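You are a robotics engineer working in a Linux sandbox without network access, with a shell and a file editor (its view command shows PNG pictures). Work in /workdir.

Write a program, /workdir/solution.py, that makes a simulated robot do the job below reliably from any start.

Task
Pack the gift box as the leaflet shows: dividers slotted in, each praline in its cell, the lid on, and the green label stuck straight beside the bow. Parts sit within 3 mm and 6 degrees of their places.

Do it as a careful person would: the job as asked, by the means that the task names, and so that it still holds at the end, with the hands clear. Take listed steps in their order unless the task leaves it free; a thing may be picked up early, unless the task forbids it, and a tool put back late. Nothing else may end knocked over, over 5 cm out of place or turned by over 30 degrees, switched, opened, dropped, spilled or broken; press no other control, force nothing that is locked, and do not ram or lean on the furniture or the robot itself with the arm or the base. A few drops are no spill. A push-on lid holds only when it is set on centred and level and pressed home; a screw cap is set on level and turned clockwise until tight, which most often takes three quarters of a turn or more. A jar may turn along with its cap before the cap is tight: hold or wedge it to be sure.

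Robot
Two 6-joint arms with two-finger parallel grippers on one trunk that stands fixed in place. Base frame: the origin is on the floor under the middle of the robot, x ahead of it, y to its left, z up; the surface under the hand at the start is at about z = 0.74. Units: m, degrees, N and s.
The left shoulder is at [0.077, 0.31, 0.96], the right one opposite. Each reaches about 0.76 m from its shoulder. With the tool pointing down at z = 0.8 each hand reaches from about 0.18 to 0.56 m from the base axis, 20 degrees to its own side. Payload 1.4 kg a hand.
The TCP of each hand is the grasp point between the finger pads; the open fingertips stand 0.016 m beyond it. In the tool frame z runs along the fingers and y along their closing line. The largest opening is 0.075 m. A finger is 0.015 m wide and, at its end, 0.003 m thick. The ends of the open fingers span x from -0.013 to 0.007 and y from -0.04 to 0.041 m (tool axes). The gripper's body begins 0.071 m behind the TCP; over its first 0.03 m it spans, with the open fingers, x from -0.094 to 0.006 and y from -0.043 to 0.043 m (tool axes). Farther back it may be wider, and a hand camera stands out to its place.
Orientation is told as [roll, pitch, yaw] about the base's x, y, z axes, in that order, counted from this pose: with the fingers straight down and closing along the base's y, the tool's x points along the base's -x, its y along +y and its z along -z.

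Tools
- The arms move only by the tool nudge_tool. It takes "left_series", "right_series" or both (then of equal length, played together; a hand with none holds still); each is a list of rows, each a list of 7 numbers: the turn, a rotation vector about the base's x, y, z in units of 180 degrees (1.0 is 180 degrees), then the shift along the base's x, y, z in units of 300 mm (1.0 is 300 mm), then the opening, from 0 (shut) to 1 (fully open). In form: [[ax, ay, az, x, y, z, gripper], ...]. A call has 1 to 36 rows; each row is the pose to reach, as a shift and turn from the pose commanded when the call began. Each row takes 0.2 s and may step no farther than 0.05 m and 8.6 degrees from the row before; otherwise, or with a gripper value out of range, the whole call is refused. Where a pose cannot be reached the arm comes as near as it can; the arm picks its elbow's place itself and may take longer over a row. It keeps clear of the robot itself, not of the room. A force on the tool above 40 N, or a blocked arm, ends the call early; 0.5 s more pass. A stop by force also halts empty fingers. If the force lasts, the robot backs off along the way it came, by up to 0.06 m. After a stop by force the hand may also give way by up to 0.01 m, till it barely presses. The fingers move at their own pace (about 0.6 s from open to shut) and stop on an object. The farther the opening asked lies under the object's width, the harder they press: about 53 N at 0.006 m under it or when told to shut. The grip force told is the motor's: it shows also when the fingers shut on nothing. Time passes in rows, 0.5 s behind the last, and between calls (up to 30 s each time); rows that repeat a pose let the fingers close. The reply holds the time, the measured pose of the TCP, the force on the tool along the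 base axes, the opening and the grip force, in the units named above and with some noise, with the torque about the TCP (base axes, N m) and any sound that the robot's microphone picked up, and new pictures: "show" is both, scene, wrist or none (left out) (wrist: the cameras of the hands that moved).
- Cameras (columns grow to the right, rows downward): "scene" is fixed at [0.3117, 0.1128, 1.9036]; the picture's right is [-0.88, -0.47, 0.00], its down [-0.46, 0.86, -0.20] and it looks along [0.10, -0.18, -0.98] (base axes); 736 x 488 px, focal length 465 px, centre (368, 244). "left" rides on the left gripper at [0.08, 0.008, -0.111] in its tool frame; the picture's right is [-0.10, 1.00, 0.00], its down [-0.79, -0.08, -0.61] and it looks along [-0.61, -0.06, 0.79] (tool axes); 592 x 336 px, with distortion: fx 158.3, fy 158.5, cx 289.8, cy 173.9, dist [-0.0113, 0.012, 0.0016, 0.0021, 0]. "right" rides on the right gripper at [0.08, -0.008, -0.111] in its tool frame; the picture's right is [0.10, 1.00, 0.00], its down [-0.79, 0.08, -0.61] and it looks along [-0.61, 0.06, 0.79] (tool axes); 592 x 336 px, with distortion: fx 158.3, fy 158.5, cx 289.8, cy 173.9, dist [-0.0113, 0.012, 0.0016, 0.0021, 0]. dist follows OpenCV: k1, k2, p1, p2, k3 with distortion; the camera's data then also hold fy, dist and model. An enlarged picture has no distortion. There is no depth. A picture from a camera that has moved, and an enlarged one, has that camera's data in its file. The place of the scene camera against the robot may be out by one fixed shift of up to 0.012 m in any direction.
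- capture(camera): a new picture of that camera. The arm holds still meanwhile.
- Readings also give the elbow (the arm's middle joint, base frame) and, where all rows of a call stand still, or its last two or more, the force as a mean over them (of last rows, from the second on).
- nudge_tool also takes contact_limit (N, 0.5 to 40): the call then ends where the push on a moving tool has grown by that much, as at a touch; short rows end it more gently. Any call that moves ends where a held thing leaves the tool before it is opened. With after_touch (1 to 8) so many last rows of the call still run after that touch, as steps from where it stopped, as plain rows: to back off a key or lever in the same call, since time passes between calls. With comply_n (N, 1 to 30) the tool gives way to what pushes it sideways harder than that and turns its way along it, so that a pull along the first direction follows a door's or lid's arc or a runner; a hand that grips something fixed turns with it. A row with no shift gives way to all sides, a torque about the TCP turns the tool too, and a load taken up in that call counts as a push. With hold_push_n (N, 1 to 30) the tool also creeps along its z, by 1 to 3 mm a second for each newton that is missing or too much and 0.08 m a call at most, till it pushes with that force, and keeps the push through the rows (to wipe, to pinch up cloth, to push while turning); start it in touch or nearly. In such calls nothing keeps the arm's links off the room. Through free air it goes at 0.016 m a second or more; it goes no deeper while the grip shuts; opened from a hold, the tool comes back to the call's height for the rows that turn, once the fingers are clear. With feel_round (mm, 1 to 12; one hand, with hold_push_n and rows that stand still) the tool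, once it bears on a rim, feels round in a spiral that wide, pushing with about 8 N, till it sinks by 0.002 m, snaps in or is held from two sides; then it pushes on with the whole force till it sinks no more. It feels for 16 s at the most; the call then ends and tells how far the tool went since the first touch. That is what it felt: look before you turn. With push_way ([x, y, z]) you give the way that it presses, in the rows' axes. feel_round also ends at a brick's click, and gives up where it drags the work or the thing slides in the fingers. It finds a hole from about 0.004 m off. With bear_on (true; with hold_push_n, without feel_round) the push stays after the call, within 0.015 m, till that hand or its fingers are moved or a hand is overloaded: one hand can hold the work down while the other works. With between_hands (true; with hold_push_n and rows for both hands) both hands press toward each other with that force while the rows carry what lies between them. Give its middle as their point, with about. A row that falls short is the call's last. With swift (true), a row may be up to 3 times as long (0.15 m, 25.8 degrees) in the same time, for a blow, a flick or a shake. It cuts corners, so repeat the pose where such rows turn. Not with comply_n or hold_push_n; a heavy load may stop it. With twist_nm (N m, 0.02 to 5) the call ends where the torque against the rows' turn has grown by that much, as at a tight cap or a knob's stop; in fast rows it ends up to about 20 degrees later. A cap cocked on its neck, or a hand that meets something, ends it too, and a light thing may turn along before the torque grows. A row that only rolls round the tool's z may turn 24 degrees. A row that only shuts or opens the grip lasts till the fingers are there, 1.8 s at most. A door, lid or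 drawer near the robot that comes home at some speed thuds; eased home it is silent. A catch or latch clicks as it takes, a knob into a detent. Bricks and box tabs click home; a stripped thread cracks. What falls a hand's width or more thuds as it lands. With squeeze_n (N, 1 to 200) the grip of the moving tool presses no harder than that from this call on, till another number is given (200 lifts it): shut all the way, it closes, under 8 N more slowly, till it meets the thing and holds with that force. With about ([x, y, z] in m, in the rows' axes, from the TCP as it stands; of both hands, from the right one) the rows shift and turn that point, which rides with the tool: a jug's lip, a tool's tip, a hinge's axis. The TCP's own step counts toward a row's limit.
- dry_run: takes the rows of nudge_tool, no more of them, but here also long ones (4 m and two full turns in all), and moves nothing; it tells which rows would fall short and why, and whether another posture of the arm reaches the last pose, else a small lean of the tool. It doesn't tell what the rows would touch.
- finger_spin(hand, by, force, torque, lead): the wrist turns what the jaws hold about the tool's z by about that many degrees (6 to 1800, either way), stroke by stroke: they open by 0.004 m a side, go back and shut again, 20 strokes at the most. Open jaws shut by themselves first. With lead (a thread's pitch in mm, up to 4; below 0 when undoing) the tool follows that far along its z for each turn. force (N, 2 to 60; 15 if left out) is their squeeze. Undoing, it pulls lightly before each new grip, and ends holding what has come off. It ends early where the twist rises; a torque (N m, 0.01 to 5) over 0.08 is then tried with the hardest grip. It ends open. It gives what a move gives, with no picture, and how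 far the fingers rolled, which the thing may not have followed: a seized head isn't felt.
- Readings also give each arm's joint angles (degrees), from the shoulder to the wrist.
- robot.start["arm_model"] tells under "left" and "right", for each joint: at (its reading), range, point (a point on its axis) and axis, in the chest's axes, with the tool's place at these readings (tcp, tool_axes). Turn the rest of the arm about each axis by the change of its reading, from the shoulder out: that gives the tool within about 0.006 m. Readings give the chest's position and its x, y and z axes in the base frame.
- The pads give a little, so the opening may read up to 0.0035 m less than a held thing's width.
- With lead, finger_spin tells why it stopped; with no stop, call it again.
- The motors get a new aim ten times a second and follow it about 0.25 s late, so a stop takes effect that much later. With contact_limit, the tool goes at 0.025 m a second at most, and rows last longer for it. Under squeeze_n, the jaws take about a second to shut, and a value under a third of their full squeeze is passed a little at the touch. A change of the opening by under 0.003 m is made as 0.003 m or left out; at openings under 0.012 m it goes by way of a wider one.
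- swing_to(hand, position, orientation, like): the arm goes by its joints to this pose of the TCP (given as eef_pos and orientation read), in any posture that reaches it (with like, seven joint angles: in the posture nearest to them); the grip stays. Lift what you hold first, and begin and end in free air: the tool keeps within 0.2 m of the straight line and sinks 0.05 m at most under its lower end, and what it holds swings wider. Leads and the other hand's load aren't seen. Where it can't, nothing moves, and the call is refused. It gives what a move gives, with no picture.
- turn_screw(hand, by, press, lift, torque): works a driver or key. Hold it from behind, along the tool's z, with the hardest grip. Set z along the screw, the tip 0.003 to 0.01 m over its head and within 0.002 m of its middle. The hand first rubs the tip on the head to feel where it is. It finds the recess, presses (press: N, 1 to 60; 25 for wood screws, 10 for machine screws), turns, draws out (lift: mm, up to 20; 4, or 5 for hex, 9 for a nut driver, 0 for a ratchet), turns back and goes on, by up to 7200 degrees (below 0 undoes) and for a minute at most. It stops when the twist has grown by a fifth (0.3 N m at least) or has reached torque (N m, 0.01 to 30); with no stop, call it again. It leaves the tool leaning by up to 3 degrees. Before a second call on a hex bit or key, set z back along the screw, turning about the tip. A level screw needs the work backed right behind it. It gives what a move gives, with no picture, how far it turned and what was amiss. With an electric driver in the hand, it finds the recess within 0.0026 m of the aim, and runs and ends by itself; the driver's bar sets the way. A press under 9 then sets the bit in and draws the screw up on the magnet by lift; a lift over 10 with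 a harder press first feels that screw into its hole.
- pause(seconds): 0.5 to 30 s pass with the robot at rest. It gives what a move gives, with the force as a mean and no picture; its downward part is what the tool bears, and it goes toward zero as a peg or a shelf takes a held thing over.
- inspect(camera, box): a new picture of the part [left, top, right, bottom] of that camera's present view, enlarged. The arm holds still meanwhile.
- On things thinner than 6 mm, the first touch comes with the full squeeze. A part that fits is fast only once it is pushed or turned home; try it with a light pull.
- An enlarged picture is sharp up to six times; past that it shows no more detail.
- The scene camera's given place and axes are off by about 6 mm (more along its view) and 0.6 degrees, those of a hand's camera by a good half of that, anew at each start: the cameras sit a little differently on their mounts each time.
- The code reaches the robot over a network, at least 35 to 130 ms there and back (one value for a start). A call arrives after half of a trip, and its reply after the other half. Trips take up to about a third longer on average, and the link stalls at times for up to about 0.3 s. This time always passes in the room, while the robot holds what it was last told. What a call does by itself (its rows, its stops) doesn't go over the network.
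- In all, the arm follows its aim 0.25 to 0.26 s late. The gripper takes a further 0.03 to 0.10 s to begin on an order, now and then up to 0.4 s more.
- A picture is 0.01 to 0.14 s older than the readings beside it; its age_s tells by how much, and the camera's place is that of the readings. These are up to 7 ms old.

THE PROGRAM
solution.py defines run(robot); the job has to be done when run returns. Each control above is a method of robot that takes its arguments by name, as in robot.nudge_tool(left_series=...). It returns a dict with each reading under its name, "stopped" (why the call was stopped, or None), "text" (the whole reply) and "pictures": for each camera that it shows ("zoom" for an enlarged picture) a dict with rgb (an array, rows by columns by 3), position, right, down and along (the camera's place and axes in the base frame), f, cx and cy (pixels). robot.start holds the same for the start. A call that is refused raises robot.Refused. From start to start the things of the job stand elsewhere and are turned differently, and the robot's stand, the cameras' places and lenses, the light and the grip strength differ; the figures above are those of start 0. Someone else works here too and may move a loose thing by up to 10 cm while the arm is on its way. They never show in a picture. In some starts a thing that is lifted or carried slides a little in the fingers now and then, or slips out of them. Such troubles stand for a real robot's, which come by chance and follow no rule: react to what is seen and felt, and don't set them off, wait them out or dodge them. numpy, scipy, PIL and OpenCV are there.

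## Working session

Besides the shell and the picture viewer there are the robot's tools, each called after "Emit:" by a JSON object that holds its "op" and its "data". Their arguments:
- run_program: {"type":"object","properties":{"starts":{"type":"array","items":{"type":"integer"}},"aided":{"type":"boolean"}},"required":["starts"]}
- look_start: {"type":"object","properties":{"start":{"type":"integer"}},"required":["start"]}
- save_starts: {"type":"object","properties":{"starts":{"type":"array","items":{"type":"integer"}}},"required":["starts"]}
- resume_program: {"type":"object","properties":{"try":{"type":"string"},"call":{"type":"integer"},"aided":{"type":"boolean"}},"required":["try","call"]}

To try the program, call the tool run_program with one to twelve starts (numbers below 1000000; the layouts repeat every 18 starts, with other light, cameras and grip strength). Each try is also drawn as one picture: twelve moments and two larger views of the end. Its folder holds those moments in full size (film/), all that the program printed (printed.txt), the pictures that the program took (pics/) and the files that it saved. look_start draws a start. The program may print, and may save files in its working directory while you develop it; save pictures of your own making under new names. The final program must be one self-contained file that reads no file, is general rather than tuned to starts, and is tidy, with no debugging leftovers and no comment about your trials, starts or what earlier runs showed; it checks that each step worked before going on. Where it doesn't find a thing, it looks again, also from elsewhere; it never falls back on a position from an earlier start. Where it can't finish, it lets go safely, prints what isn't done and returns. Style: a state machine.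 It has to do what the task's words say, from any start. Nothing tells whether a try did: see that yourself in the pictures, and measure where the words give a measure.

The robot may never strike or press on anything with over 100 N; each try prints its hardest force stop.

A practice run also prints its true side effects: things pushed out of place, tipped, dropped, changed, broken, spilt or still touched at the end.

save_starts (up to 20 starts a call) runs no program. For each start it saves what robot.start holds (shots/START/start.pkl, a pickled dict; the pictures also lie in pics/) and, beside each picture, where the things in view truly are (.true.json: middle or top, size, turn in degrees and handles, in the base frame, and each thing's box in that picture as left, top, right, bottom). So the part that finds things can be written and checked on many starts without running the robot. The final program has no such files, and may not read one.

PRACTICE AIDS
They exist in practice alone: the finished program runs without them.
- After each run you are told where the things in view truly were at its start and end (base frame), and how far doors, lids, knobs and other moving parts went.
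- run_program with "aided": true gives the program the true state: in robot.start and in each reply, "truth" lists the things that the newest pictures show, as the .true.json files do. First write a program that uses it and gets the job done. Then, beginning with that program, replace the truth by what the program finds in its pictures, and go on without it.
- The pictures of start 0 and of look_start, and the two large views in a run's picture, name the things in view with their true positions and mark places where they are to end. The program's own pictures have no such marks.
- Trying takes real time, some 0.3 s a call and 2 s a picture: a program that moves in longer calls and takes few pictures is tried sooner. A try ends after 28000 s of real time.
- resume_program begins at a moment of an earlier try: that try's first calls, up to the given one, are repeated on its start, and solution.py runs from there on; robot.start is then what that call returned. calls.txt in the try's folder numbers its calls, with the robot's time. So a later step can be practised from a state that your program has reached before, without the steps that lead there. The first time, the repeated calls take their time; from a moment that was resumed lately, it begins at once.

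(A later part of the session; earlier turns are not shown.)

```bash
cd /workdir && cat src/h_job.py
```

```text
# ---------------------------------------------------------------------------- the job

WORK_POSE = (0.355, -0.16, 150)
STAGE = (0.31, 0.03)
WALL_OPENING, PLATE_OPENING, PRALINE_OPENING, CELL_OPENING = 0.016, 0.02, 0.044, 0.028
DIVIDER_GRIP, CELL_GRIP, PRALINE_SQUEEZE = 0.0085, 0.012, 3
LABEL_OPENING, DAB_OPENING, LABEL_SLOPE = 0.03, 0.022, 25
ATTEMPTS = 6


def pinch(arm, thickness, what, force=200):
    width = arm.close(force)
    LOG("pinch", width)  #DEV
    if abs(width - thickness) > min(0.3 * thickness + 0.001, 0.01):
        raise Setback("the fingers missed the " + what)


class Packer(Workplace):
    """The states of the job. Each does one step, checks it and returns the next state."""

    def __init__(self, robot):
        super().__init__(robot)
        self.box_place = self.rack_home = self.label_place = self.lost = None
        self.rack_pulled = self.closed = self.label_laid = self.labelled = False
        self.unchecked, self.tries = [], Counter()
        self.drift = np.array([0, 0.0008])

    def undone(self):
        """The steps of the leaflet that are still to do."""
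        steps = [("slot in a divider", divider in self.slotted) for divider in DIVIDERS]
        steps += [("pack a %s praline" % cell.kind.name, cell in self.packed) for cell in CELLS]
        steps += [("put the lid on", self.closed), ("stick the label on", self.labelled)]
        return [step for step, done in steps if not done]

    def start(self):
        for arm in (self.left, self.right):
            arm.swing(resting_pose(arm))
        self.parked = {"left", "right"}
        return self.choose

    def choose(self):
        """Goes on with what a hand holds, or else with the first thing that is not done."""
        if self.missing and not (self.load and self.load.thing is self.missing):
            return self.look_again
        if self.load:
            carriers = {BOX: self.set_box, LID: self.set_lid, LABEL: self.aim_label}
            carriers.update(dict.fromkeys(DIVIDERS, self.show_divider))
            return carriers.get(self.load.thing, self.place_praline if self.load.goal is not None else self.stage_praline)
        for wanted, state in ((not self.right.calibrated, self.calibrate_right),
                              (LID not in self.known and not self.closed, self.survey_near),
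                              (self.unchecked, self.check_praline),
                              (self.lost, self.search_praline),
                              (PACKAGE in self.known and not self.closed, self.check_lid),
                              (self.box_astray(), self.take_box),
                              (not self.left.calibrated, self.calibrate_left),
                              (len(self.slotted) < len(DIVIDERS), self.take_divider),
                              (LABEL not in self.known and not self.closed, self.survey_far),
                              (len(self.packed) < len(CELLS), self.take_praline),
                              (not self.closed, self.take_lid),
                              (not self.labelled, self.press_label if self.label_laid else self.take_label)):
            if wanted:
                return state
        return self.finish

    def recover(self):
        """Lifts the hands off the work after a setback. A hand keeps what it still holds."""
        for arm in (self.right, self.left):
            if arm.name in self.parked:
                continue
            arm.send([arm.command] * 4)
            if self.load and self.load.arm is arm and not self.load.present:
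                self.note_loss()
            if arm.grip == 0 and not (self.load and self.load.arm is arm):
                arm.open_to(arm.opening + 0.004)
            arm.line(raised(arm.pose, np.clip(0.83 - arm.pose[2, 3], 0.005, 0.05)), step=0.006, free=False)
        return self.choose

    def note_loss(self):
        """Notes where to look for what has slipped out of the fingers. It may have moved packed pralines."""
        thing, frame, self.load = self.load.thing, self.load.pose, None
        if thing in (BOX, LID):
            self.unchecked += self.packed
            self.known[thing], self.missing = at((*frame[:2, 3], TABLE), level(frame)), thing
        elif isinstance(thing, Praline):
            self.lost = thing, frame[:3, 3]

    def look_again(self):
        self.find(self.missing)
        return self.choose

    def finish(self):
        """Sets down what a hand still holds, clears the hands away and tells what is not done."""
        if self.load:
            load, spot = self.load, self.free_spot(self.load)
            self.travel(load.arm, load.tool(raised(spot, 0.02)))
            load.arm.line(load.tool(spot), step=0.004, free=False)
            self.let_go(load.arm, load.width + 0.012)
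        for arm in (self.right, self.left):
            self.park(arm)

    def free_spot(self, load):
        """A place on the table with room for what a hand holds."""
        solids, arm = self.solids(load.thing), load.arm
        frames = [(np.hypot(x - load.pose[0, 3], y - load.pose[1, 3]), at((x, y, TABLE), level(load.pose)))
                  for x, y in product(np.arange(0.25, 0.6, 0.04), np.arange(-0.4, 0.45, 0.04))]
        return cheapest(frames, lambda frame: self.cost(arm, load.tool(raised(frame, 0.01)), PLATE_OPENING, solids[1:])
                        + crowding(clearance(frame, footprint(load.thing), solids[1:]), 0.02), "set the part down")

    # ------------------------------------------------------------------------ getting ready

    def calibrate_right(self):
        self.calibrate(self.right)
        return self.choose

    def calibrate_left(self):
        self.calibrate(self.left)
        return self.choose

    def survey_near(self):
        self.rack_home = self.find(RACK)
        for point in ((0.3, -0.03), (0.46, 0.0)):
            self.note_pralines(self.overview(self.right, point))
        self.find(LID)
        return self.choose

    def survey_far(self):
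        self.find(LABEL)
        for point in LOOKOUTS[Praline][:4]:
            self.note_pralines(self.overview(self.left, point))
        LOG([(p.kind.name[0], V(p.pose)[:2]) for p in self.loose])  #DEV
        return self.choose

    def box_astray(self):
        """Whether the open box is still to be brought to its working place, or has left it."""
        if self.box_place is None or BOX not in self.known:
            return not self.closed
        distance, angle = gap(self.known[BOX], self.box_place)
        return distance > 0.035 or angle > 12

    def take_box(self):
        """Takes the box by a wall to carry it to a free place that suits both arms."""
        arm, box, solids = self.right, self.known[BOX], self.solids(BOX)
        x, y, yaw = WORK_POSE
        places = [(norm([dx / 0.04, dy / 0.05, turn / 20]) ** 2, pose((x + dx, y + dy, TABLE), UP * (yaw + turn)))
                  for dx, dy, turn in product(np.arange(-0.015, 0.05, 0.015), np.arange(-0.06, 0.1, 0.015), range(-10, 31, 10))]
        obstacles = self.solids(BOX, *self.packed)[1:]
        place = cheapest(places, lambda frame: 3 * crowding(clearance(frame, footprint(BOX), obstacles), 0.05),
                         "find room for the box")
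        spots, depth = ((0,), 0.007) if self.slotted else ((-PITCH / 2, PITCH / 2), 0.012)
        grips = [(tilt / 60, shift(y=side * (BOX_WIDTH - WALL) / 2) @ plate_grip(along, BOX_HEIGHT - depth, tilt, turn), place @ rot_z(flip))
                 for side, along, tilt, turn, flip in product((-1, 1), spots, range(0, 41, 10), (0, 180), (0,) if self.slotted else (0, 180))]
        grip, goal = cheapest(grips, lambda grip, goal: sum(self.cost(arm, frame @ grip, WALL_OPENING, solids, 0.004)
                                                            for frame in (box, goal)), "take the box")
        self.approach(arm, BOX, grip, WALL_OPENING)
        pinch(arm, WALL, "box")
        self.load, self.box_place = Load(arm, BOX, inv(grip), goal), place
        return self.set_box

    def set_box(self):
        arm, load = self.right, self.load
        self.travel(arm, load.tool(raised(load.goal, 0.012)), 0.79)
        self.known[BOX] = load.pose
        self.measure(arm, BOX)
        arm.line(load.goal @ inv(self.known[BOX]) @ arm.pose, step=0.004, free=False)
        self.known[BOX] = self.box_place
        self.let_go(arm, WALL_OPENING)
        self.unchecked += self.packed
        self.measure(arm, BOX)
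        return self.choose

    # ------------------------------------------------------------------------ dividers

    def divider_grip(self, divider, rack):
        """The best way to move a divider: (cost, (grip, its place in the box's frame))."""
        arm, solids = self.right, self.solids(divider)
        spots = (-PITCH / 2, PITCH / 2) if divider is LONG_DIVIDER else (-0.016, -0.012, 0.012, 0.016)
        grips = [(tilt, plate_grip(along, DIVIDER_GRIP, tilt, turn))
                 for along, tilt, turn in product(spots, range(-10, 36, 5), (0, 180))]
        options = [(abs(tilt) / 40 + arm.model.strain(rack @ divider.slot @ grip), grip, divider.place @ rot_z(flip))
                   for tilt, grip in grips for flip in (0, 180)]
        return best_of(options, lambda grip, place: self.cost(arm, self.known[BOX] @ place @ grip, 0.008, solids, 0.005))

    def take_divider(self):
        """Draws the next divider out of the rack; a rack that was pulled near is first pushed back with it."""
        arm, divider, rack = self.right, DIVIDERS[len(self.slotted)], self.known[RACK]
        push_back = self.rack_pulled and divider is not LONG_DIVIDER
        cost, way = self.divider_grip(divider, self.rack_home if push_back else rack)
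        LOG("divider", round(cost, 2))  #DEV
        if cost > 2 and push_back:
            self.rack_home = blend(self.rack_home, rack, 0.25)
            raise Setback("the rack cannot be pushed all the way back")
        if cost > 2:
            return self.pull_rack
        grip, place = way
        self.approach(arm, RACK, divider.slot @ grip, PLATE_OPENING)
        pinch(arm, DIVIDER_THICKNESS, "divider")
        if push_back:
            self.slide_rack(self.rack_home)
            self.rack_pulled = False
        self.load = Load(arm, divider, inv(grip), place)
        arm.line(raised(arm.pose, 0.012), step=0.003, free=False)
        return self.show_divider

    def slide_rack(self, goal):
        """Slides the rack by the divider in the fingers. The arm yields to its friction, so it aims further."""
        arm, aim = self.right, self.right.pose
        held = inv(aim) @ self.known[RACK]
        for _ in range(4):
            left = (goal[:3, 3] - self.known[RACK][:3, 3]) * (1, 1, 0)
            LOG("rack left", left * 1e3, arm.readings["right_ft_force"])  #DEV
            if norm(left) < 0.007:
                break
            aim = pose(left) @ aim
            if gap(aim, pose(left) @ arm.pose)[0] > 0.025:
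                break
            arm.line(aim, step=0.005, free=False)
            self.known[RACK] = arm.pose @ held
            self.measure(arm, RACK)
        arm.line(arm.pose, free=False)

    def pull_rack(self):
        """Pulls the rack by a short divider, just far enough to bring the next divider within reach."""
        arm, rack, solids = self.right, level(self.known[RACK]), self.solids(RACK)[1:]
        wanted, *others = DIVIDERS[len(self.slotted):]
        ways = [(other, *self.divider_grip(other, rack)) for other in others]
        grip = cheapest([(cost + 30 * abs(other.slot[1, 3]), other.slot @ way[0]) for other, cost, way in ways if way],
                        lambda _: 0, "reach the rack")
        goals = [(np.hypot(x, y) / 0.1, rack @ shift(x, y)) for x, y in product(np.arange(-0.12, -0.02, 0.015), np.arange(-0.06, 0.07, 0.02))]
        goal = cheapest(goals, lambda goal: self.divider_grip(wanted, goal @ shift(0.008))[0] + arm.model.strain(goal @ grip)
                        + crowding(clearance(goal, footprint(RACK), solids), 0.02), "bring the rack within reach")
        LOG("pull", V(inv(rack) @ goal))  #DEV
        self.approach(arm, RACK, grip, PLATE_OPENING)
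        pinch(arm, DIVIDER_THICKNESS, "divider")
        self.rack_pulled = wanted is LONG_DIVIDER
        self.slide_rack(goal)
        self.let_go(arm, PLATE_OPENING)
        self.measure(arm, RACK)
        return self.choose

    def show_divider(self):
        """The left camera measures from the side how the divider sits in the right hand."""
        arm, eye, load, divider = self.right, self.left, self.load, self.load.thing
        point = self.known[BOX][:3, 3] + UP * 0.11
        sideways = [(0, load.tool(pose(point, UP * (eye.model.azimuth(point) + turn)))) for turn in (-90, 90)]
        self.travel(arm, cheapest(sideways, arm.model.strain, "show a divider"))
        self.travel(eye, eye.facing(point, 64) @ shift(0.035, 0, -0.15), alone=False)
        view = eye.look(apply(load.pose, cuboid(*divider.size)), 0.02)
        plate = track(view, divider.edges, load.pose, (0.01, 0.006, 0.01, 1, 10, 2), (40, 24, 12, 6, 3, 2))
        fingers = track(view, pinching_edges, at(load.tool(plate.pose)[:3, 3], arm.pose),
                        (0.008, 0.0003, 0.008, 0.2, 1, 0.2), (20, 12, 6, 3, 2))
        grip = inv(plate.pose) @ fingers.pose
        LOG("shown %.2f %.2f" % (plate.share, fingers.share), V(grip @ load.held), V(inv(arm.pose) @ fingers.pose))  #DEV
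        if min(plate.share, fingers.share) < 0.5:
            raise Setback("the divider is not seen clearly in the fingers")
        load.held = inv(at(grip[:3, 3] * (1, 0, 1), rot_y(rotation_vector(grip @ load.held)[1]) @ inv(load.held)))
        return self.insert_divider

    def insert_divider(self):
        """Dips one end under the rim, feels the wall with it and sways the divider down into its guides."""
        arm, load, divider = self.right, self.load, self.load.thing
        way = np.sign(apply(inv(load.held), arm.mount[:3, 3])[0])
        # The long divider's guides have no funnels, so its ends find them one after the other.
        slant, dip, sway, rounds = (14, 5, 3.5, np.eye(2)) if divider is LONG_DIVIDER else (6.5, 3, 2, np.ones((1, 2)))

        def tool(push, depths, sways=(0, 0)):
            """Millimetres: the push along the divider, the depths of its ends under the rim, and their sways."""
            corner = shift(way * (divider.length / 2 + push / 1e3), sways[0] / 1e3, BOX_HEIGHT - FLOOR - depths[0] / 1e3)
            turn = way * np.degrees([0, depths[0] - depths[1], sways[0] - sways[1]]) / 1e3 / divider.length
            return load.tool(self.known[BOX] @ load.goal @ corner @ pose(turn=turn) @ shift(-way * divider.length / 2))
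        self.hover(arm, BOX, lambda: tool(-3, (-12, -12 - slant)))
        arm.settle(tool(-3, (-5, -5 - slant)), 0.0008)
        depths = np.array([6.0, 4.0])
        arm.line(tool(-3, (dip, dip - slant)), tool(2, (dip, dip - slant)), tool(2, depths), step=0.002, free=False)
        arm.settle(tool(0.5, depths), 0.001, tries=3)
< truncated lines 277-489 >
...   fit = kind.fit(view, frame, (0.004, 0.004, 0.0003, 0.3, 0.3, 8 if kind.flats else 0.1), np.arange(0, kind.flats or 1, 15), True)
        off = inv(frame) @ fit.pose
        turn = wrap(yaw_of(off), kind.period or 360)
        LOG("check", kind.name, "%.2f" % fit.share, V(off), TRUE(self, cell))  #DEV
        self.packed = [other for other in self.packed if other is not cell]
        if fit.share < 0.4:
            self.lost = self.unchecked.pop(0), frame[:3, 3]
            raise Setback("the %s praline is not in its cell" % kind.name)
        self.drift += learn * np.clip(off[:2, 3], -0.002, 0.002)
        if cell not in CELLS or abs(turn) > 40:
            return partial(self.lift_praline, off)
        if norm(off[:2, 3]) > min(0.0019 + 0.0003 * self.tries[cell], 0.0028) or abs(turn) > 4:
            return partial(self.centre_praline, off)
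        self.packed.append(self.unchecked.pop(0))
        return self.choose

    def pinch_in_cell(self, off):
        """Takes the praline that is being checked by its top. Returns the tool's pose in its frame."""
        arm, cell = self.right, self.unchecked[0]
        turn = wrap(yaw_of(off), cell.kind.flats) if cell.kind.flats else 0
        frame = cell.pose @ pose((0.6 * off[0, 3], off[1, 3], 0), UP * turn)
        grip = cheapest([(abs(tilt - 15) / 20, round_grip(direction, tilt, CELL_GRIP + 0.002))
                         for direction, tilt in product((-90, 90), (10, 15, 20, 25))],
                        lambda grip: arm.model.strain(self.known[BOX] @ frame @ grip), "reach into a cell")
        self.approach(arm, BOX, frame @ grip, CELL_OPENING)
        pinch(arm, cell.kind.width - 0.005, "praline", PRALINE_SQUEEZE)
        reached = inv(self.known[BOX] @ frame) @ arm.pose
        LOG("in cell", V(reached @ inv(grip)))  #DEV
        return at((grip[0, 3], *reached[1:3, 3]), grip)

    def centre_praline(self, off):
        """Moves a praline that sits badly to the middle of its cell."""
        cell = self.unchecked[0]
        self.tries[cell] += 1
        if self.tries[cell] > 4:
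            self.tries[cell] = 3
            raise Setback("the %s praline does not stay in the middle of its cell" % cell.kind.name)
        grip = self.pinch_in_cell(off)
        target = raised(self.known[BOX] @ cell.pose @ grip, 0.0015)
        self.right.creep(raised(self.right.pose, 0.002))
        self.right.settle(target, 0.0005, 0.0012)
        self.let_go(self.right, CELL_OPENING)
        return self.check_praline

    def lift_praline(self, off):
        """Takes a praline out of a cell in which it does not belong as it is."""
        arm, grip = self.right, self.pinch_in_cell(off)
        kind = self.unchecked.pop(0).kind
        turn = yaw_of(off) - wrap(yaw_of(off), kind.flats) if kind.flats else 0
        self.load = Load(arm, Praline(kind, arm.pose @ inv(grip)), inv(grip) @ rot_z(turn))
        arm.line(raised(arm.pose, 0.03), step=0.005, free=False)
        return self.choose

    # ------------------------------------------------------------------------ lid

    def take_lid(self):
        """Takes the lid by the ends of its bow, in a way that also suits the box."""
        arm, lid, solids = self.right, self.find(LID), self.solids(LID)
        grips = [(tilt / 40, round_grip(direction, tilt, LID_HEIGHT + 0.002), rot_z(flip) @ LID_SEAT)
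                 for direction, tilt, flip in product((-90, 90), range(9, 56, 3), (0, 180))]
        grip, seat = cheapest(grips, lambda grip, seat: self.cost(arm, lid @ grip, FULL_OPENING, solids)
                              + arm.model.strain(self.known[BOX] @ seat @ grip), "take the lid")
        LOG("lid grip", V(grip))  #DEV
        self.approach(arm, LID, grip, FULL_OPENING)
        pinch(arm, BOW, "bow", 25)
        self.load = Load(arm, LID, inv(arm.pose) @ self.known[LID], seat)
        arm.line(raised(arm.pose, 0.02), step=0.004, free=False)
        return self.set_lid

    def set_lid(self):
        """Hooks a far corner of the lid over the box, draws the box into line with it and lowers the rest."""
        arm, load = self.right, self.load
        ways = -np.sign(apply(inv(load.held), arm.mount[:3, 3])[1]) * np.ones(2)
        corner = np.r_[ways * (np.array(LID.size[:2]) / 2 - LID_WALL), 0]

        def tool(draw, depth, rises=(0, 0)):
            """Millimetres: how far the corner is drawn in and lies under the rim, and the other corners over it."""
            place = np.r_[ways * (np.array(BOX.size[:2]) / 2 - draw / 1e3), BOX_HEIGHT - LID_SEAT[2, 3] - depth / 1e3]
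            slopes = np.degrees(np.array(rises) / 2e3 / corner[:2])
            return load.tool(self.known[BOX] @ load.goal @ pose(place, (-slopes[1], slopes[0], 0)) @ pose(-corner))
        self.hover(arm, BOX, lambda: tool(-5, -70, (12, 12)))
        fit = track(arm.look(apply(load.pose, LID.corners), 0.015), lid_edges, load.pose, (0.002, 0.006, 0.006, 6, 1, 1))
        LOG("lid in hand %.2f" % fit.share, V(inv(load.pose) @ fit.pose))  #DEV
        if fit.share < LID.share:
            raise Setback("the lid is not seen clearly in the fingers")
        load.held = inv(arm.pose) @ fit.pose
        arm.line(tool(-5, -6, (12, 12)), step=0.01)
        arm.settle(tool(-5, -4, (12, 12)), 0.001, tries=3)
        arm.line(tool(-5, 8, (12, 12)), tool(2, 8, (12, 12)), step=0.002, free=False)
        arm.line(tool(3, 7, (0, 12)), tool(4, 6), step=0.001, free=False)
        arm.line(tool(3.5, 13), tool(3.5, 21), step=0.002, free=False)
        seated = load.pose
        height = (inv(self.known[BOX] @ load.goal) @ seated)[2, 3]
        LOG("lid rel", V(inv(self.known[BOX] @ load.goal) @ seated), arm.readings["right_ft_force"])  #DEV
        if height > 0.0035:
            raise Setback("the lid stands %.0f mm high" % (height * 1e3))
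        arm.line(load.tool(seated), free=False)
        self.known[LID], self.known[PACKAGE] = seated, seated @ inv(load.goal)
        self.let_go(arm, FULL_OPENING, 0.06)
        return self.check_lid

    def check_lid(self):
        """The ribbon must lie where a lid that is right down on the box has it."""
        view = self.right.look(apply(self.known[PACKAGE], PACKAGE.corners))
        self.measure(self.right, PACKAGE, view)
        seat = self.known[PACKAGE] @ LID_SEAT
        fit = track(view, ribbon_edges, seat, (0.003, 0.002, 0.004, 2, 0.5, 0.5))
        LOG("ribbon %.2f" % fit.share, V(inv(seat) @ fit.pose))  #DEV
        if fit.share < 0.4 or gap(seat, fit.pose)[0] > 0.004:
            self.known[BOX] = self.known.pop(PACKAGE)
            raise Setback("the lid does not sit right")
        del self.known[BOX], self.known[LID]
        self.closed = True
        return self.choose

    # ------------------------------------------------------------------------ label

    def take_label(self):
        """Pinches the end that sticks out of the dispenser and peels the label off upward."""
        arm = self.left
        self.travel(arm, self.viewpoint(arm, self.find(LABEL)[:3, 3], 0.07, 20))
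        self.measure(arm, LABEL)
        label = self.known[LABEL] = level(self.known[LABEL])
        grip = cheapest([(abs(pitch - 12) / 20, label_grip(pitch)) for pitch in range(8, 29, 4)],
                        lambda grip: arm.model.strain(label @ grip) + arm.model.strain(label @ grip @ shift(z=-0.035)),
                        "reach the label")
        arm.grip = LABEL_OPENING / FULL_OPENING
        self.travel(arm, label @ grip @ shift(z=-0.035), 0.84)
        fit = track(arm.look(apply(label, LABEL.corners), 0.025), label_edges, label, [0.004] * 3 + [0.7] * 3, (20, 10, 4, 2))
        LOG("label %.2f" % fit.share, V(inv(label) @ fit.pose), V(grip))  #DEV
        if fit.share < 0.3:
            raise Setback("the label is not where it was")
        target = at(fit.pose[:3, 3], label) @ grip
        arm.line(target, step=0.005)
        arm.settle(target, 0.001, 0.001, 4)
        arm.close()
        self.load = Load(arm, LABEL, inv(label_grip(0)))
        arm.line(raised(arm.pose, 0.03), raised(arm.pose, 0.05), step=0.003, free=False)
        return self.aim_label

    def label_tool(self, height, back=0.0):
        """The left tool with the label sloping down to its far edge, which is this high over its place."""
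        far = self.known[PACKAGE] @ self.label_place @ LABEL_FRONT
        return self.load.tool(far @ shift(-back, 0, height) @ rot_y(LABEL_SLOPE) @ inv(LABEL_FRONT))

    def watch_label(self):
        point = apply(self.known[PACKAGE] @ self.label_place, (0.015, 0, 0))
        self.travel(self.right, self.viewpoint(self.right, point, 0.1, 15, 10), 0.87, alone=False)

    def measure_package(self):
        """Measures the closed box, and by the ribbon how the lid lies within its play. Returns the picture."""
        view = self.right.look(apply(self.known[PACKAGE], PACKAGE.corners))
        self.measure(self.right, PACKAGE, view)
        fit = track(view, ribbon_edges, self.known[PACKAGE] @ LID_SEAT, (0.001, 0.0007, 0.0002, 0.1, 0.1, 0.1), (6, 3, 2))
        LOG("ribbon %.2f" % fit.share, V(inv(self.known[PACKAGE] @ LID_SEAT) @ fit.pose))  #DEV
        if fit.share < 0.4:
            raise Setback("the lid does not sit right")
        self.known[PACKAGE] = fit.pose @ inv(LID_SEAT)
        return view

    def aim_label(self):
        """Steered by the right camera, brings the label's far edge just above its place."""
        arm, eye, load = self.left, self.right, self.load

        def strain(place):
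            self.label_place = place
            return arm.model.strain(self.label_tool(0))
        self.label_place = cheapest([(0, rot_z(flip) @ LABEL_PLACE) for flip in (0, 180)], strain, "bring the label to the lid")
        self.travel(arm, self.label_tool(0.03), 0.84)
        self.watch_label()
        for height in (0.01, 0.003, 0.003, 0.003, 0.003, 0.003):
            self.measure_package()
            fit = track(eye.look(apply(load.pose, LABEL.corners), 0.02), label_edges, load.pose,
                        [0.01] * 3 + [3] * 3, (60, 30, 12, 6, 3, 2))
            LOG("label in hand %.2f" % fit.share, V(inv(load.pose) @ fit.pose))  #DEV
            if fit.share < LABEL.share:
                raise Setback("the label is not seen clearly in the fingers")
            load.held = inv(arm.pose) @ fit.pose
            off = inv(self.known[PACKAGE] @ self.label_place @ LABEL_FRONT) @ load.pose @ LABEL_FRONT
            LOG("off", V(off))  #DEV
            if norm(off[:2, 3]) < 0.0012 and off[2, 3] < 0.005:
                return self.lay_label
            arm.settle(self.label_tool(height), 0.0005, 0.001)
        raise Setback("the label does not come over its place")

    def lay_label(self):
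        """Lowers the label step by step. Its far edge slides ahead as it bends, and is steered onto its place."""
        arm, eye, load = self.left, self.right, self.load
        for height, back in ((-0.002, 0.001), (-0.005, 0.0012), (-0.007, 0.0008), *[(-0.007, 0)] * 4):
            arm.settle(self.label_tool(height, back), 0.0004, 0.001)
            view = self.measure_package()
            far = self.known[PACKAGE] @ self.label_place @ LABEL_FRONT
            fit = track(view, label_front_edges, far @ rot_y(12), (0.003, 0.003, 0.0002, 0.5, 10, 2), (12, 6, 3, 2))
            off, supposed = (inv(far) @ fit.pose)[:2, 3], (inv(far) @ load.pose @ LABEL_FRONT)[:2, 3]
            LOG("far edge %.2f" % fit.share, V(inv(far) @ fit.pose), supposed * 1e3)  #DEV
            if fit.share < 0.5:
                raise Setback("the label's edge is not seen clearly")
            if height <= -0.007 and norm(off) < 0.0007:
                break
            load.held = inv(arm.pose) @ far @ shift(*(off - supposed)) @ inv(far) @ load.pose
        down, *away = [self.label_tool(*way) for way in ((-0.014, 0.0015), (-0.011, 0.0015), (-0.011, 0.028), (0.02, 0.07))]
        # The label's glue holds on to the lower finger, so the other hand keeps the label down.
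        self.dab(0.023)
        arm.line(down, step=0.002, free=False)
        arm.grip, self.load, self.label_laid = 0.012 / FULL_OPENING, None, True
        arm.line(*away[:2], step=0.002, free=False)
        arm.line(away[2], step=0.008)
        return self.press_label

    def dab(self, *spots):
        """Presses the right fingertips on the label at these places along it, and stays on the last one."""
        arm, place = self.right, self.known[PACKAGE] @ self.label_place
        grip = cheapest([(0, plate_grip(0, 0, 25, turn)) for turn in (0, 180)],
                        lambda grip: arm.model.strain(place @ grip), "press the label") @ shift(-0.006, 0, -0.001)
        arm.grip = DAB_OPENING / FULL_OPENING
        for spot in spots:
            tool = place @ shift(spot) @ grip
            arm.line(raised(arm.pose, 0.008), raised(tool, 0.006), step=0.008)
            arm.settle(raised(tool, 0.004), 0.001, 0.002, 2)
            depth = 0.006
            for _ in range(3):
                arm.line(raised(tool, -depth), step=0.003, free=False)
                reached = tool[2, 3] - arm.pose[2, 3]
                if depth - reached > 0.004:
                    break
                depth = reached + 0.006
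            LOG("dab", V(inv(place) @ arm.pose @ inv(grip)), arm.readings["right_ft_force"])  #DEV

    def press_label(self):
        arm = self.right
        self.dab(0.008, -0.008, -0.023)
        arm.line(raised(arm.pose, 0.015), raised(arm.pose, 0.04), step=0.008)
        arm.grip = 1.0
        self.park(self.left)
        return self.check_label

    def check_label(self):
        self.watch_label()
        view = self.measure_package()
        place = self.known[PACKAGE] @ self.label_place
        fit = track(view, label_edges, place, (0.005, 0.005, 0.002, 0.5, 0.5, 5), (30, 12, 6, 3, 2))
        LOG("final %.2f" % fit.share, V(inv(place) @ fit.pose))  #DEV
        FINAL(self)  #DEV
        distance, angle = gap(place, fit.pose)
        if fit.share < LABEL.share:
            raise Setback("the label is not seen on the lid")
        if distance > 0.003 or angle > 6:
            print("The label is stuck %.1f mm and %.0f degrees off its place." % (distance * 1e3, angle))
        self.labelled = True
        return self.choose


def run(robot):
    robot = WATCH(robot)  #DEV
    job = Packer(robot)
    state, setbacks = job.start, Counter()
    job, state = RESUME(robot, job, state)  #DEV
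    while state:
        CHECKPOINT(robot, job, state)  #DEV
        try:
            state = state()
        except (Setback, robot.Refused) as trouble:
            LOG("SETBACK", trouble)  #DEV
            stage = len(job.undone())
            setbacks[stage] += 1
            if setbacks[stage] == ATTEMPTS:
                print("Giving up:", trouble)
            state = job.recover if setbacks[stage] < ATTEMPTS else job.finish if setbacks[stage] < ATTEMPTS + 2 else None
    print("Not done: " + ", ".join(job.undone()) if job.undone() else "The gift box is packed.")
```

```bash
cd /workdir && sed -n 275,492p src/h_job.py
```

```text
        arm.line(tool(-3, (dip, dip - slant)), tool(2, (dip, dip - slant)), tool(2, depths), step=0.002, free=False)
        arm.settle(tool(0.5, depths), 0.001, tries=3)
        self.tries[divider] += 1
        if divider is LONG_DIVIDER or self.tries[divider] % 3 == 0:
            for ends in rounds:
                arm.line(*[tool(0.5, depths + ends * 1.8 * k, ends * sway * side)
                           for k, side in enumerate((-1, 1, -1, 1, -1, 0.5, 0), 1)], step=0.0008, free=False)
                depths = depths + ends * 12.6
        else:
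            for depth in (8, 11, 14, 17):
                arm.settle(tool(0, (depth, depth)), 0.0007, 0.0015, 3)
        for depth, allowed in ((22, 0.008), (30, 0.004)):
            arm.line(tool(0, (depth, depth)), step=0.003, free=False)
            height = (inv(self.known[BOX] @ load.goal) @ load.pose)[2, 3]
            LOG("height", V(inv(self.known[BOX] @ load.goal) @ load.pose), arm.readings["right_ft_force"])  #DEV
            if height > allowed:
                raise Setback("a divider stands %.0f mm high" % (height * 1e3))
        self.let_go(arm, 0.008)
        self.slotted.append(divider)
        return self.choose

    # ------------------------------------------------------------------------ pralines

    def open_cells(self):
        """The empty cells of the row that is being filled."""
        empty = [cell for cell in CELLS if cell not in self.packed]
        return {cell.kind: cell for cell in empty if cell.pose[1, 3] == empty[0].pose[1, 3]}

    def fetch_grip(self, arm, praline):
        """The best grip to bring a loose praline near: (cost, (grip, no place in the box))."""
        solids, kind, frame = self.solids(praline), praline.kind, praline.pose
        radial = arm.model.azimuth(frame[:3, 3]) - yaw_of(frame)
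        directions = np.arange(90, 450, kind.flats) if kind.flats else radial + np.arange(-90, 91, 15)
        grips = [(abs(tilt - 15) / 40 + abs(wrap(direction - radial)) / 150, round_grip(direction, tilt, 0.007))
                 for direction, tilt in product(directions, range(0, 51, 5))]
        return best_of([(cost + arm.model.strain(frame @ grip), grip, None) for cost, grip in grips],
                       lambda grip, _: crowding(clearance(frame @ grip, hand_spheres(PRALINE_OPENING), solids), 0.007))

    def raking_grip(self, arm, praline):
        """The best way to lay the shut fingers over a praline's far edge: (cost, (grip, no place in the box))."""
        solids, frame = self.solids(praline), praline.pose
        radial = arm.model.azimuth(frame[:3, 3]) - yaw_of(frame)
        grips = [((0.02 - beyond) / 0.01 + abs(abs(roll) - 90) / 60, hook_grip(radial + turn, tilt, roll, beyond))
                 for turn, tilt, roll, beyond in product(range(-20, 21, 10), range(54, 76, 3), (-105, -90, -75, 75, 90, 105),
                                                         (0.018, 0.012, 0.005))]
        lift = max(TABLE - frame[2, 3], 0)
        return best_of([(cost + arm.model.strain(frame @ grip), grip, None) for cost, grip in grips],
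                       lambda grip, _: crowding(clearance(raised(frame @ grip, lift), hand_spheres(0.0), solids), 0.007))

    def packing_grip(self, arm, praline):
        """The best grip to put a praline into its cell: (cost, (grip, its place in the box's frame))."""
        solids, kind, box = self.solids(praline), praline.kind, self.known[BOX]
        cell, options = self.open_cells()[kind], []
        for direction, tilt in product((-90, 90), (10, 15, 20, 25)):
            grip = round_grip(direction, tilt, CELL_GRIP)
            placing = abs(tilt - 15) / 20 + arm.model.strain(box @ cell.pose @ grip)
            options += [(placing + arm.model.strain(praline.pose @ rot_z(turn) @ grip), rot_z(turn) @ grip, cell.pose @ rot_z(-turn))
                        for turn in np.arange(0, 360 * np.isfinite(placing), kind.period or 15)]
        return best_of([(cost + abs(wrap(heading(-(praline.pose @ grip)[:3, 0]) - arm.model.azimuth(praline.pose[:3, 3]))) / 150, grip, place)
                        for cost, grip, place in options],
                       lambda grip, _: crowding(clearance(praline.pose @ grip, hand_spheres(PRALINE_OPENING), solids), 0.007))

    def take_praline(self):
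        """Takes a staged praline for its cell, or else the handiest one that the row needs."""
        needed = [praline for praline in self.loose if praline.kind in self.open_cells()]
        if not needed:
            return self.search_praline
        options = [(norm(praline.pose[:2, 3] - arm.model.shoulder[:2]) / 0.1 + extra, arm, praline, plan)
                   for praline in needed for arm in (self.left, self.right)
                   for extra, plan in ((0, self.fetch_grip), (6, self.raking_grip))]
        options += [(-9, self.right, praline, self.packing_grip) for praline in needed if praline.staged]
        arm, praline, plan = cheapest(options, lambda arm, praline, plan: plan(arm, praline)[0], "reach a praline")
        if plan == self.raking_grip:
            return partial(self.rake_praline, arm, praline)
        arm.grip = PRALINE_OPENING / FULL_OPENING
        grip, place = self.close_in(arm, praline, plan)
        arm.line(raised(praline.pose @ grip, 0.02), raised(praline.pose @ grip, 0.001), step=0.008)
        arm.settle(praline.pose @ grip, 0.001, 0.0015, 3)
        pinch(arm, praline.kind.width, "praline", PRALINE_SQUEEZE)
        self.loose.remove(praline)
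        held = inv(grip)
        held[::2, 3] = (inv(arm.pose) @ praline.pose)[::2, 3]
        self.load = Load(arm, praline, held, place)
        return self.choose

    def close_in(self, arm, praline, plan):
        """Hovers over a loose praline until a look shows it under the fingers. Returns the planned way."""
        moved = np.inf
        for _ in range(6):
            cost, way = plan(arm, praline)
            if not way:
                raise Setback("there is no grip on the %s praline" % praline.kind.name)
            above = raised(praline.pose @ way[0], 0.03)
            distance, angle = gap(arm.pose, above)
            if moved < 0.012 and distance < 0.015 and angle < 20:
                LOG("take", arm.name, plan.__name__, "%.2f" % cost, V(way[0]))  #DEV
                return way
            self.travel(arm, above, 0.79)
            moved = self.measure_praline(arm, praline)
        raise Setback("the %s praline keeps moving" % praline.kind.name)

    def rake_praline(self, arm, praline):
        """Draws a praline that is too far away for a grip nearer with the fingertips."""
        arm.grip = 0.0
        target = praline.pose @ self.close_in(arm, praline, self.raking_grip)[0]
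        arm.settle(raised(target, 0.015), 0.002, 0.003, 3)
        pull = pose(unit((arm.model.shoulder - target[:3, 3]) * (1, 1, 0)) * 0.06)
        arm.line(target, pull @ target, step=0.003, free=False)
        LOG("raked", V(inv(pull @ target) @ arm.pose), arm.readings[arm.name + "_ft_force"])  #DEV
        arm.line(raised(arm.pose, 0.03), step=0.008)
        before, praline.pose = praline.pose, pull @ praline.pose
        self.measure_praline(arm, praline)
        if gap(before, praline.pose)[0] < 0.015:
            raise Setback("the %s praline does not come nearer" % praline.kind.name)
        return self.choose

    def look_down(self, frame, height):
        """Brings the right camera straight over a place in the box, and measures the box."""
        arm, solids = self.right, self.solids()
        leans = [(abs(tilt + 15) / 20, rot_z(turn) @ rot_y(-tilt) @ FINGERS_DOWN)
                 for turn, tilt in product((-110, -90, -70, 70, 90, 110), range(-20, 6, 5))]
        above = cheapest([(cost, frame @ pose(UP * height - apply(lean, arm.mount[:3, 3])) @ lean) for cost, lean in leans],
                         lambda tool: self.cost(arm, self.known[BOX] @ tool, CELL_OPENING, solids), "look into the box")
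        self.hover(arm, BOX, lambda: self.known[BOX] @ above)

    def search_box(self, kinds):
        """Looks for a stray praline of these kinds in the cells and on top of them."""
        self.right.grip = 1.0
        self.look_down(np.eye(4), 0.21)
        box = self.known[BOX]
        view = self.right.look(apply(box, BOX.corners), 0.03)
        for kind in kinds:
            for _, point in kind.spots(view, around(box[:3, 3], 0.14)):
                fit = kind.locate(view, point, box[2, 3] + np.array([FLOOR, 0.014, 0.026]), (0.008, 0.008, 0.005, 8, 8))
                place = inv(box) @ fit.pose
                cell = min(CELLS, key=lambda cell: norm(cell.pose[:2, 3] - place[:2, 3]))
                LOG("stray", kind.name, "%.2f" % fit.share, V(place), CELLS.index(cell))  #DEV
                off = norm(cell.pose[:2, 3] - place[:2, 3])
                if fit.share < 0.4 or off > 0.03 or (cell in self.packed and cell.kind is kind and off < 0.007):
                    continue
                if place[2, 3] > 0.013 or cell in self.packed:
                    self.loose.append(Praline(kind, level(fit.pose)))
                else:
                    self.unchecked.append(cell if cell.kind is kind else Praline(kind, cell.pose))
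                return True
        return False

    def search_praline(self):
        """Looks for missing pralines: in the box, where one was lost, and then all over the table."""
        def count(kind):
            return sum(praline.kind is kind for praline in self.loose + self.packed)
        wanted = [self.lost[0].kind] if self.lost else list(self.open_cells())
        before = sum(map(count, wanted))
        found = self.search_box(wanted)
        for point in ([self.lost[1]] if self.lost else []) + list(LOOKOUTS[Praline]):
            if found:
                self.lost = None
                return self.choose
            self.note_pralines(self.overview(self.arm_for(point), point))
            found = sum(map(count, wanted)) > before
        raise Setback("a praline is not to be seen")

    def stage_praline(self):
        """Sets the praline down on a free spot, turned so that the right hand can pack it."""
        load, solids = self.load, self.solids()
        arm, praline = load.arm, load.thing

        def cost(frame):
            total = self.cost(arm, load.tool(frame), PRALINE_OPENING, solids)
            return total if np.isinf(total) else total + self.packing_grip(self.right, Praline(praline.kind, frame))[0]
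        radial = yaw_of(load.pose) - heading(-arm.pose[:3, 0])
        points = np.array([(x, y, TABLE) for x, y in product(np.arange(0.25, 0.5, 0.03), np.arange(-0.06, 0.16, 0.03))])
        rooms = np.min([solid.distance(points) for solid in solids[1:]], axis=0) - Praline.size[0] / 2
        frame = cheapest([(norm(point[:2] - STAGE) / 0.1 + crowding(room, 0.045) + abs(turn) / 100,
                           pose(point, UP * (arm.model.azimuth(point) + radial + turn)))
                          for point, room in zip(points, rooms) for turn in range(-90, 91, 15 if praline.kind.flats else 30)],
                         cost, "set a praline down", 0.4)
        LOG("stage", V(frame))  #DEV
        self.travel(arm, load.tool(raised(frame, 0.012)), 0.79)
        arm.line(load.tool(raised(frame, 0.002)), step=0.004, free=False)
        praline.pose, praline.staged = at((*load.pose[:2, 3], TABLE), level(load.pose)), True
        self.loose.append(praline)
        self.let_go(arm, PRALINE_OPENING, 0.03)
        return self.choose

    def place_praline(self):
        """Looks at the box and at the praline in the fingers, and sets the praline into its cell."""
        load, arm, kind = self.load, self.right, self.load.thing.kind
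        cell = self.open_cells()[kind]
        self.hover(arm, BOX, lambda: load.tool(raised(self.known[BOX] @ load.goal, BOX_HEIGHT + 0.004)))
        frame = load.pose @ inv(load.goal) @ cell.pose
        view, spread = arm.look(apply(frame, cuboid(*Praline.size)), 0.02), (0.0005, 0.004, 0.0007, 3, 0.3, 2 if kind.flats else 0.1)
        fit = max((kind.fit(view, frame, spread, on_gold=on_gold) for on_gold in (False, True)), key=lambda fit: fit.share)
        LOG("in hand %.2f" % fit.share, V(inv(frame) @ fit.pose))  #DEV
        if fit.share > 0.35:
            load.held = inv(arm.pose) @ at(fit.pose[:3, 3], load.pose)
        target = load.tool(self.known[BOX] @ shift(*-self.drift, 0.0035) @ load.goal)
        arm.line(raised(target, 0.02), raised(target, 0.001), step=0.005)
        arm.settle(target, 0.0006, 0.0015)
        LOG("release", V(inv(self.known[BOX] @ load.goal) @ load.pose), TRUE(self, cell))  #DEV
        if gap(arm.pose, target)[0] > 0.005:
            raise Setback("the %s praline does not go into its cell" % kind.name)
        # A wider opening would wedge the fingers in the cell.
        self.let_go(arm, CELL_OPENING)
        self.unchecked.append(cell)
        return partial(self.check_praline, learn=0.3)

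    def check_praline(self, learn=0.0):
        """Looks straight down into a cell. What a praline just set in is off by corrects the aim for the next."""
        cell = self.unchecked[0]
        kind = cell.kind
        self.look_down(cell.pose, 0.165)
        frame = self.known[BOX] @ cell.pose
        view = self.right.look(apply(frame, cuboid(*Praline.size)), 0.015)
        fit = kind.fit(view, frame, (0.004, 0.004, 0.0003, 0.3, 0.3, 8 if kind.flats else 0.1), np.arange(0, kind.flats or 1, 15), True)
        off = inv(frame) @ fit.pose
        turn = wrap(yaw_of(off), kind.period or 360)
        LOG("check", kind.name, "%.2f" % fit.share, V(off), TRUE(self, cell))  #DEV
```

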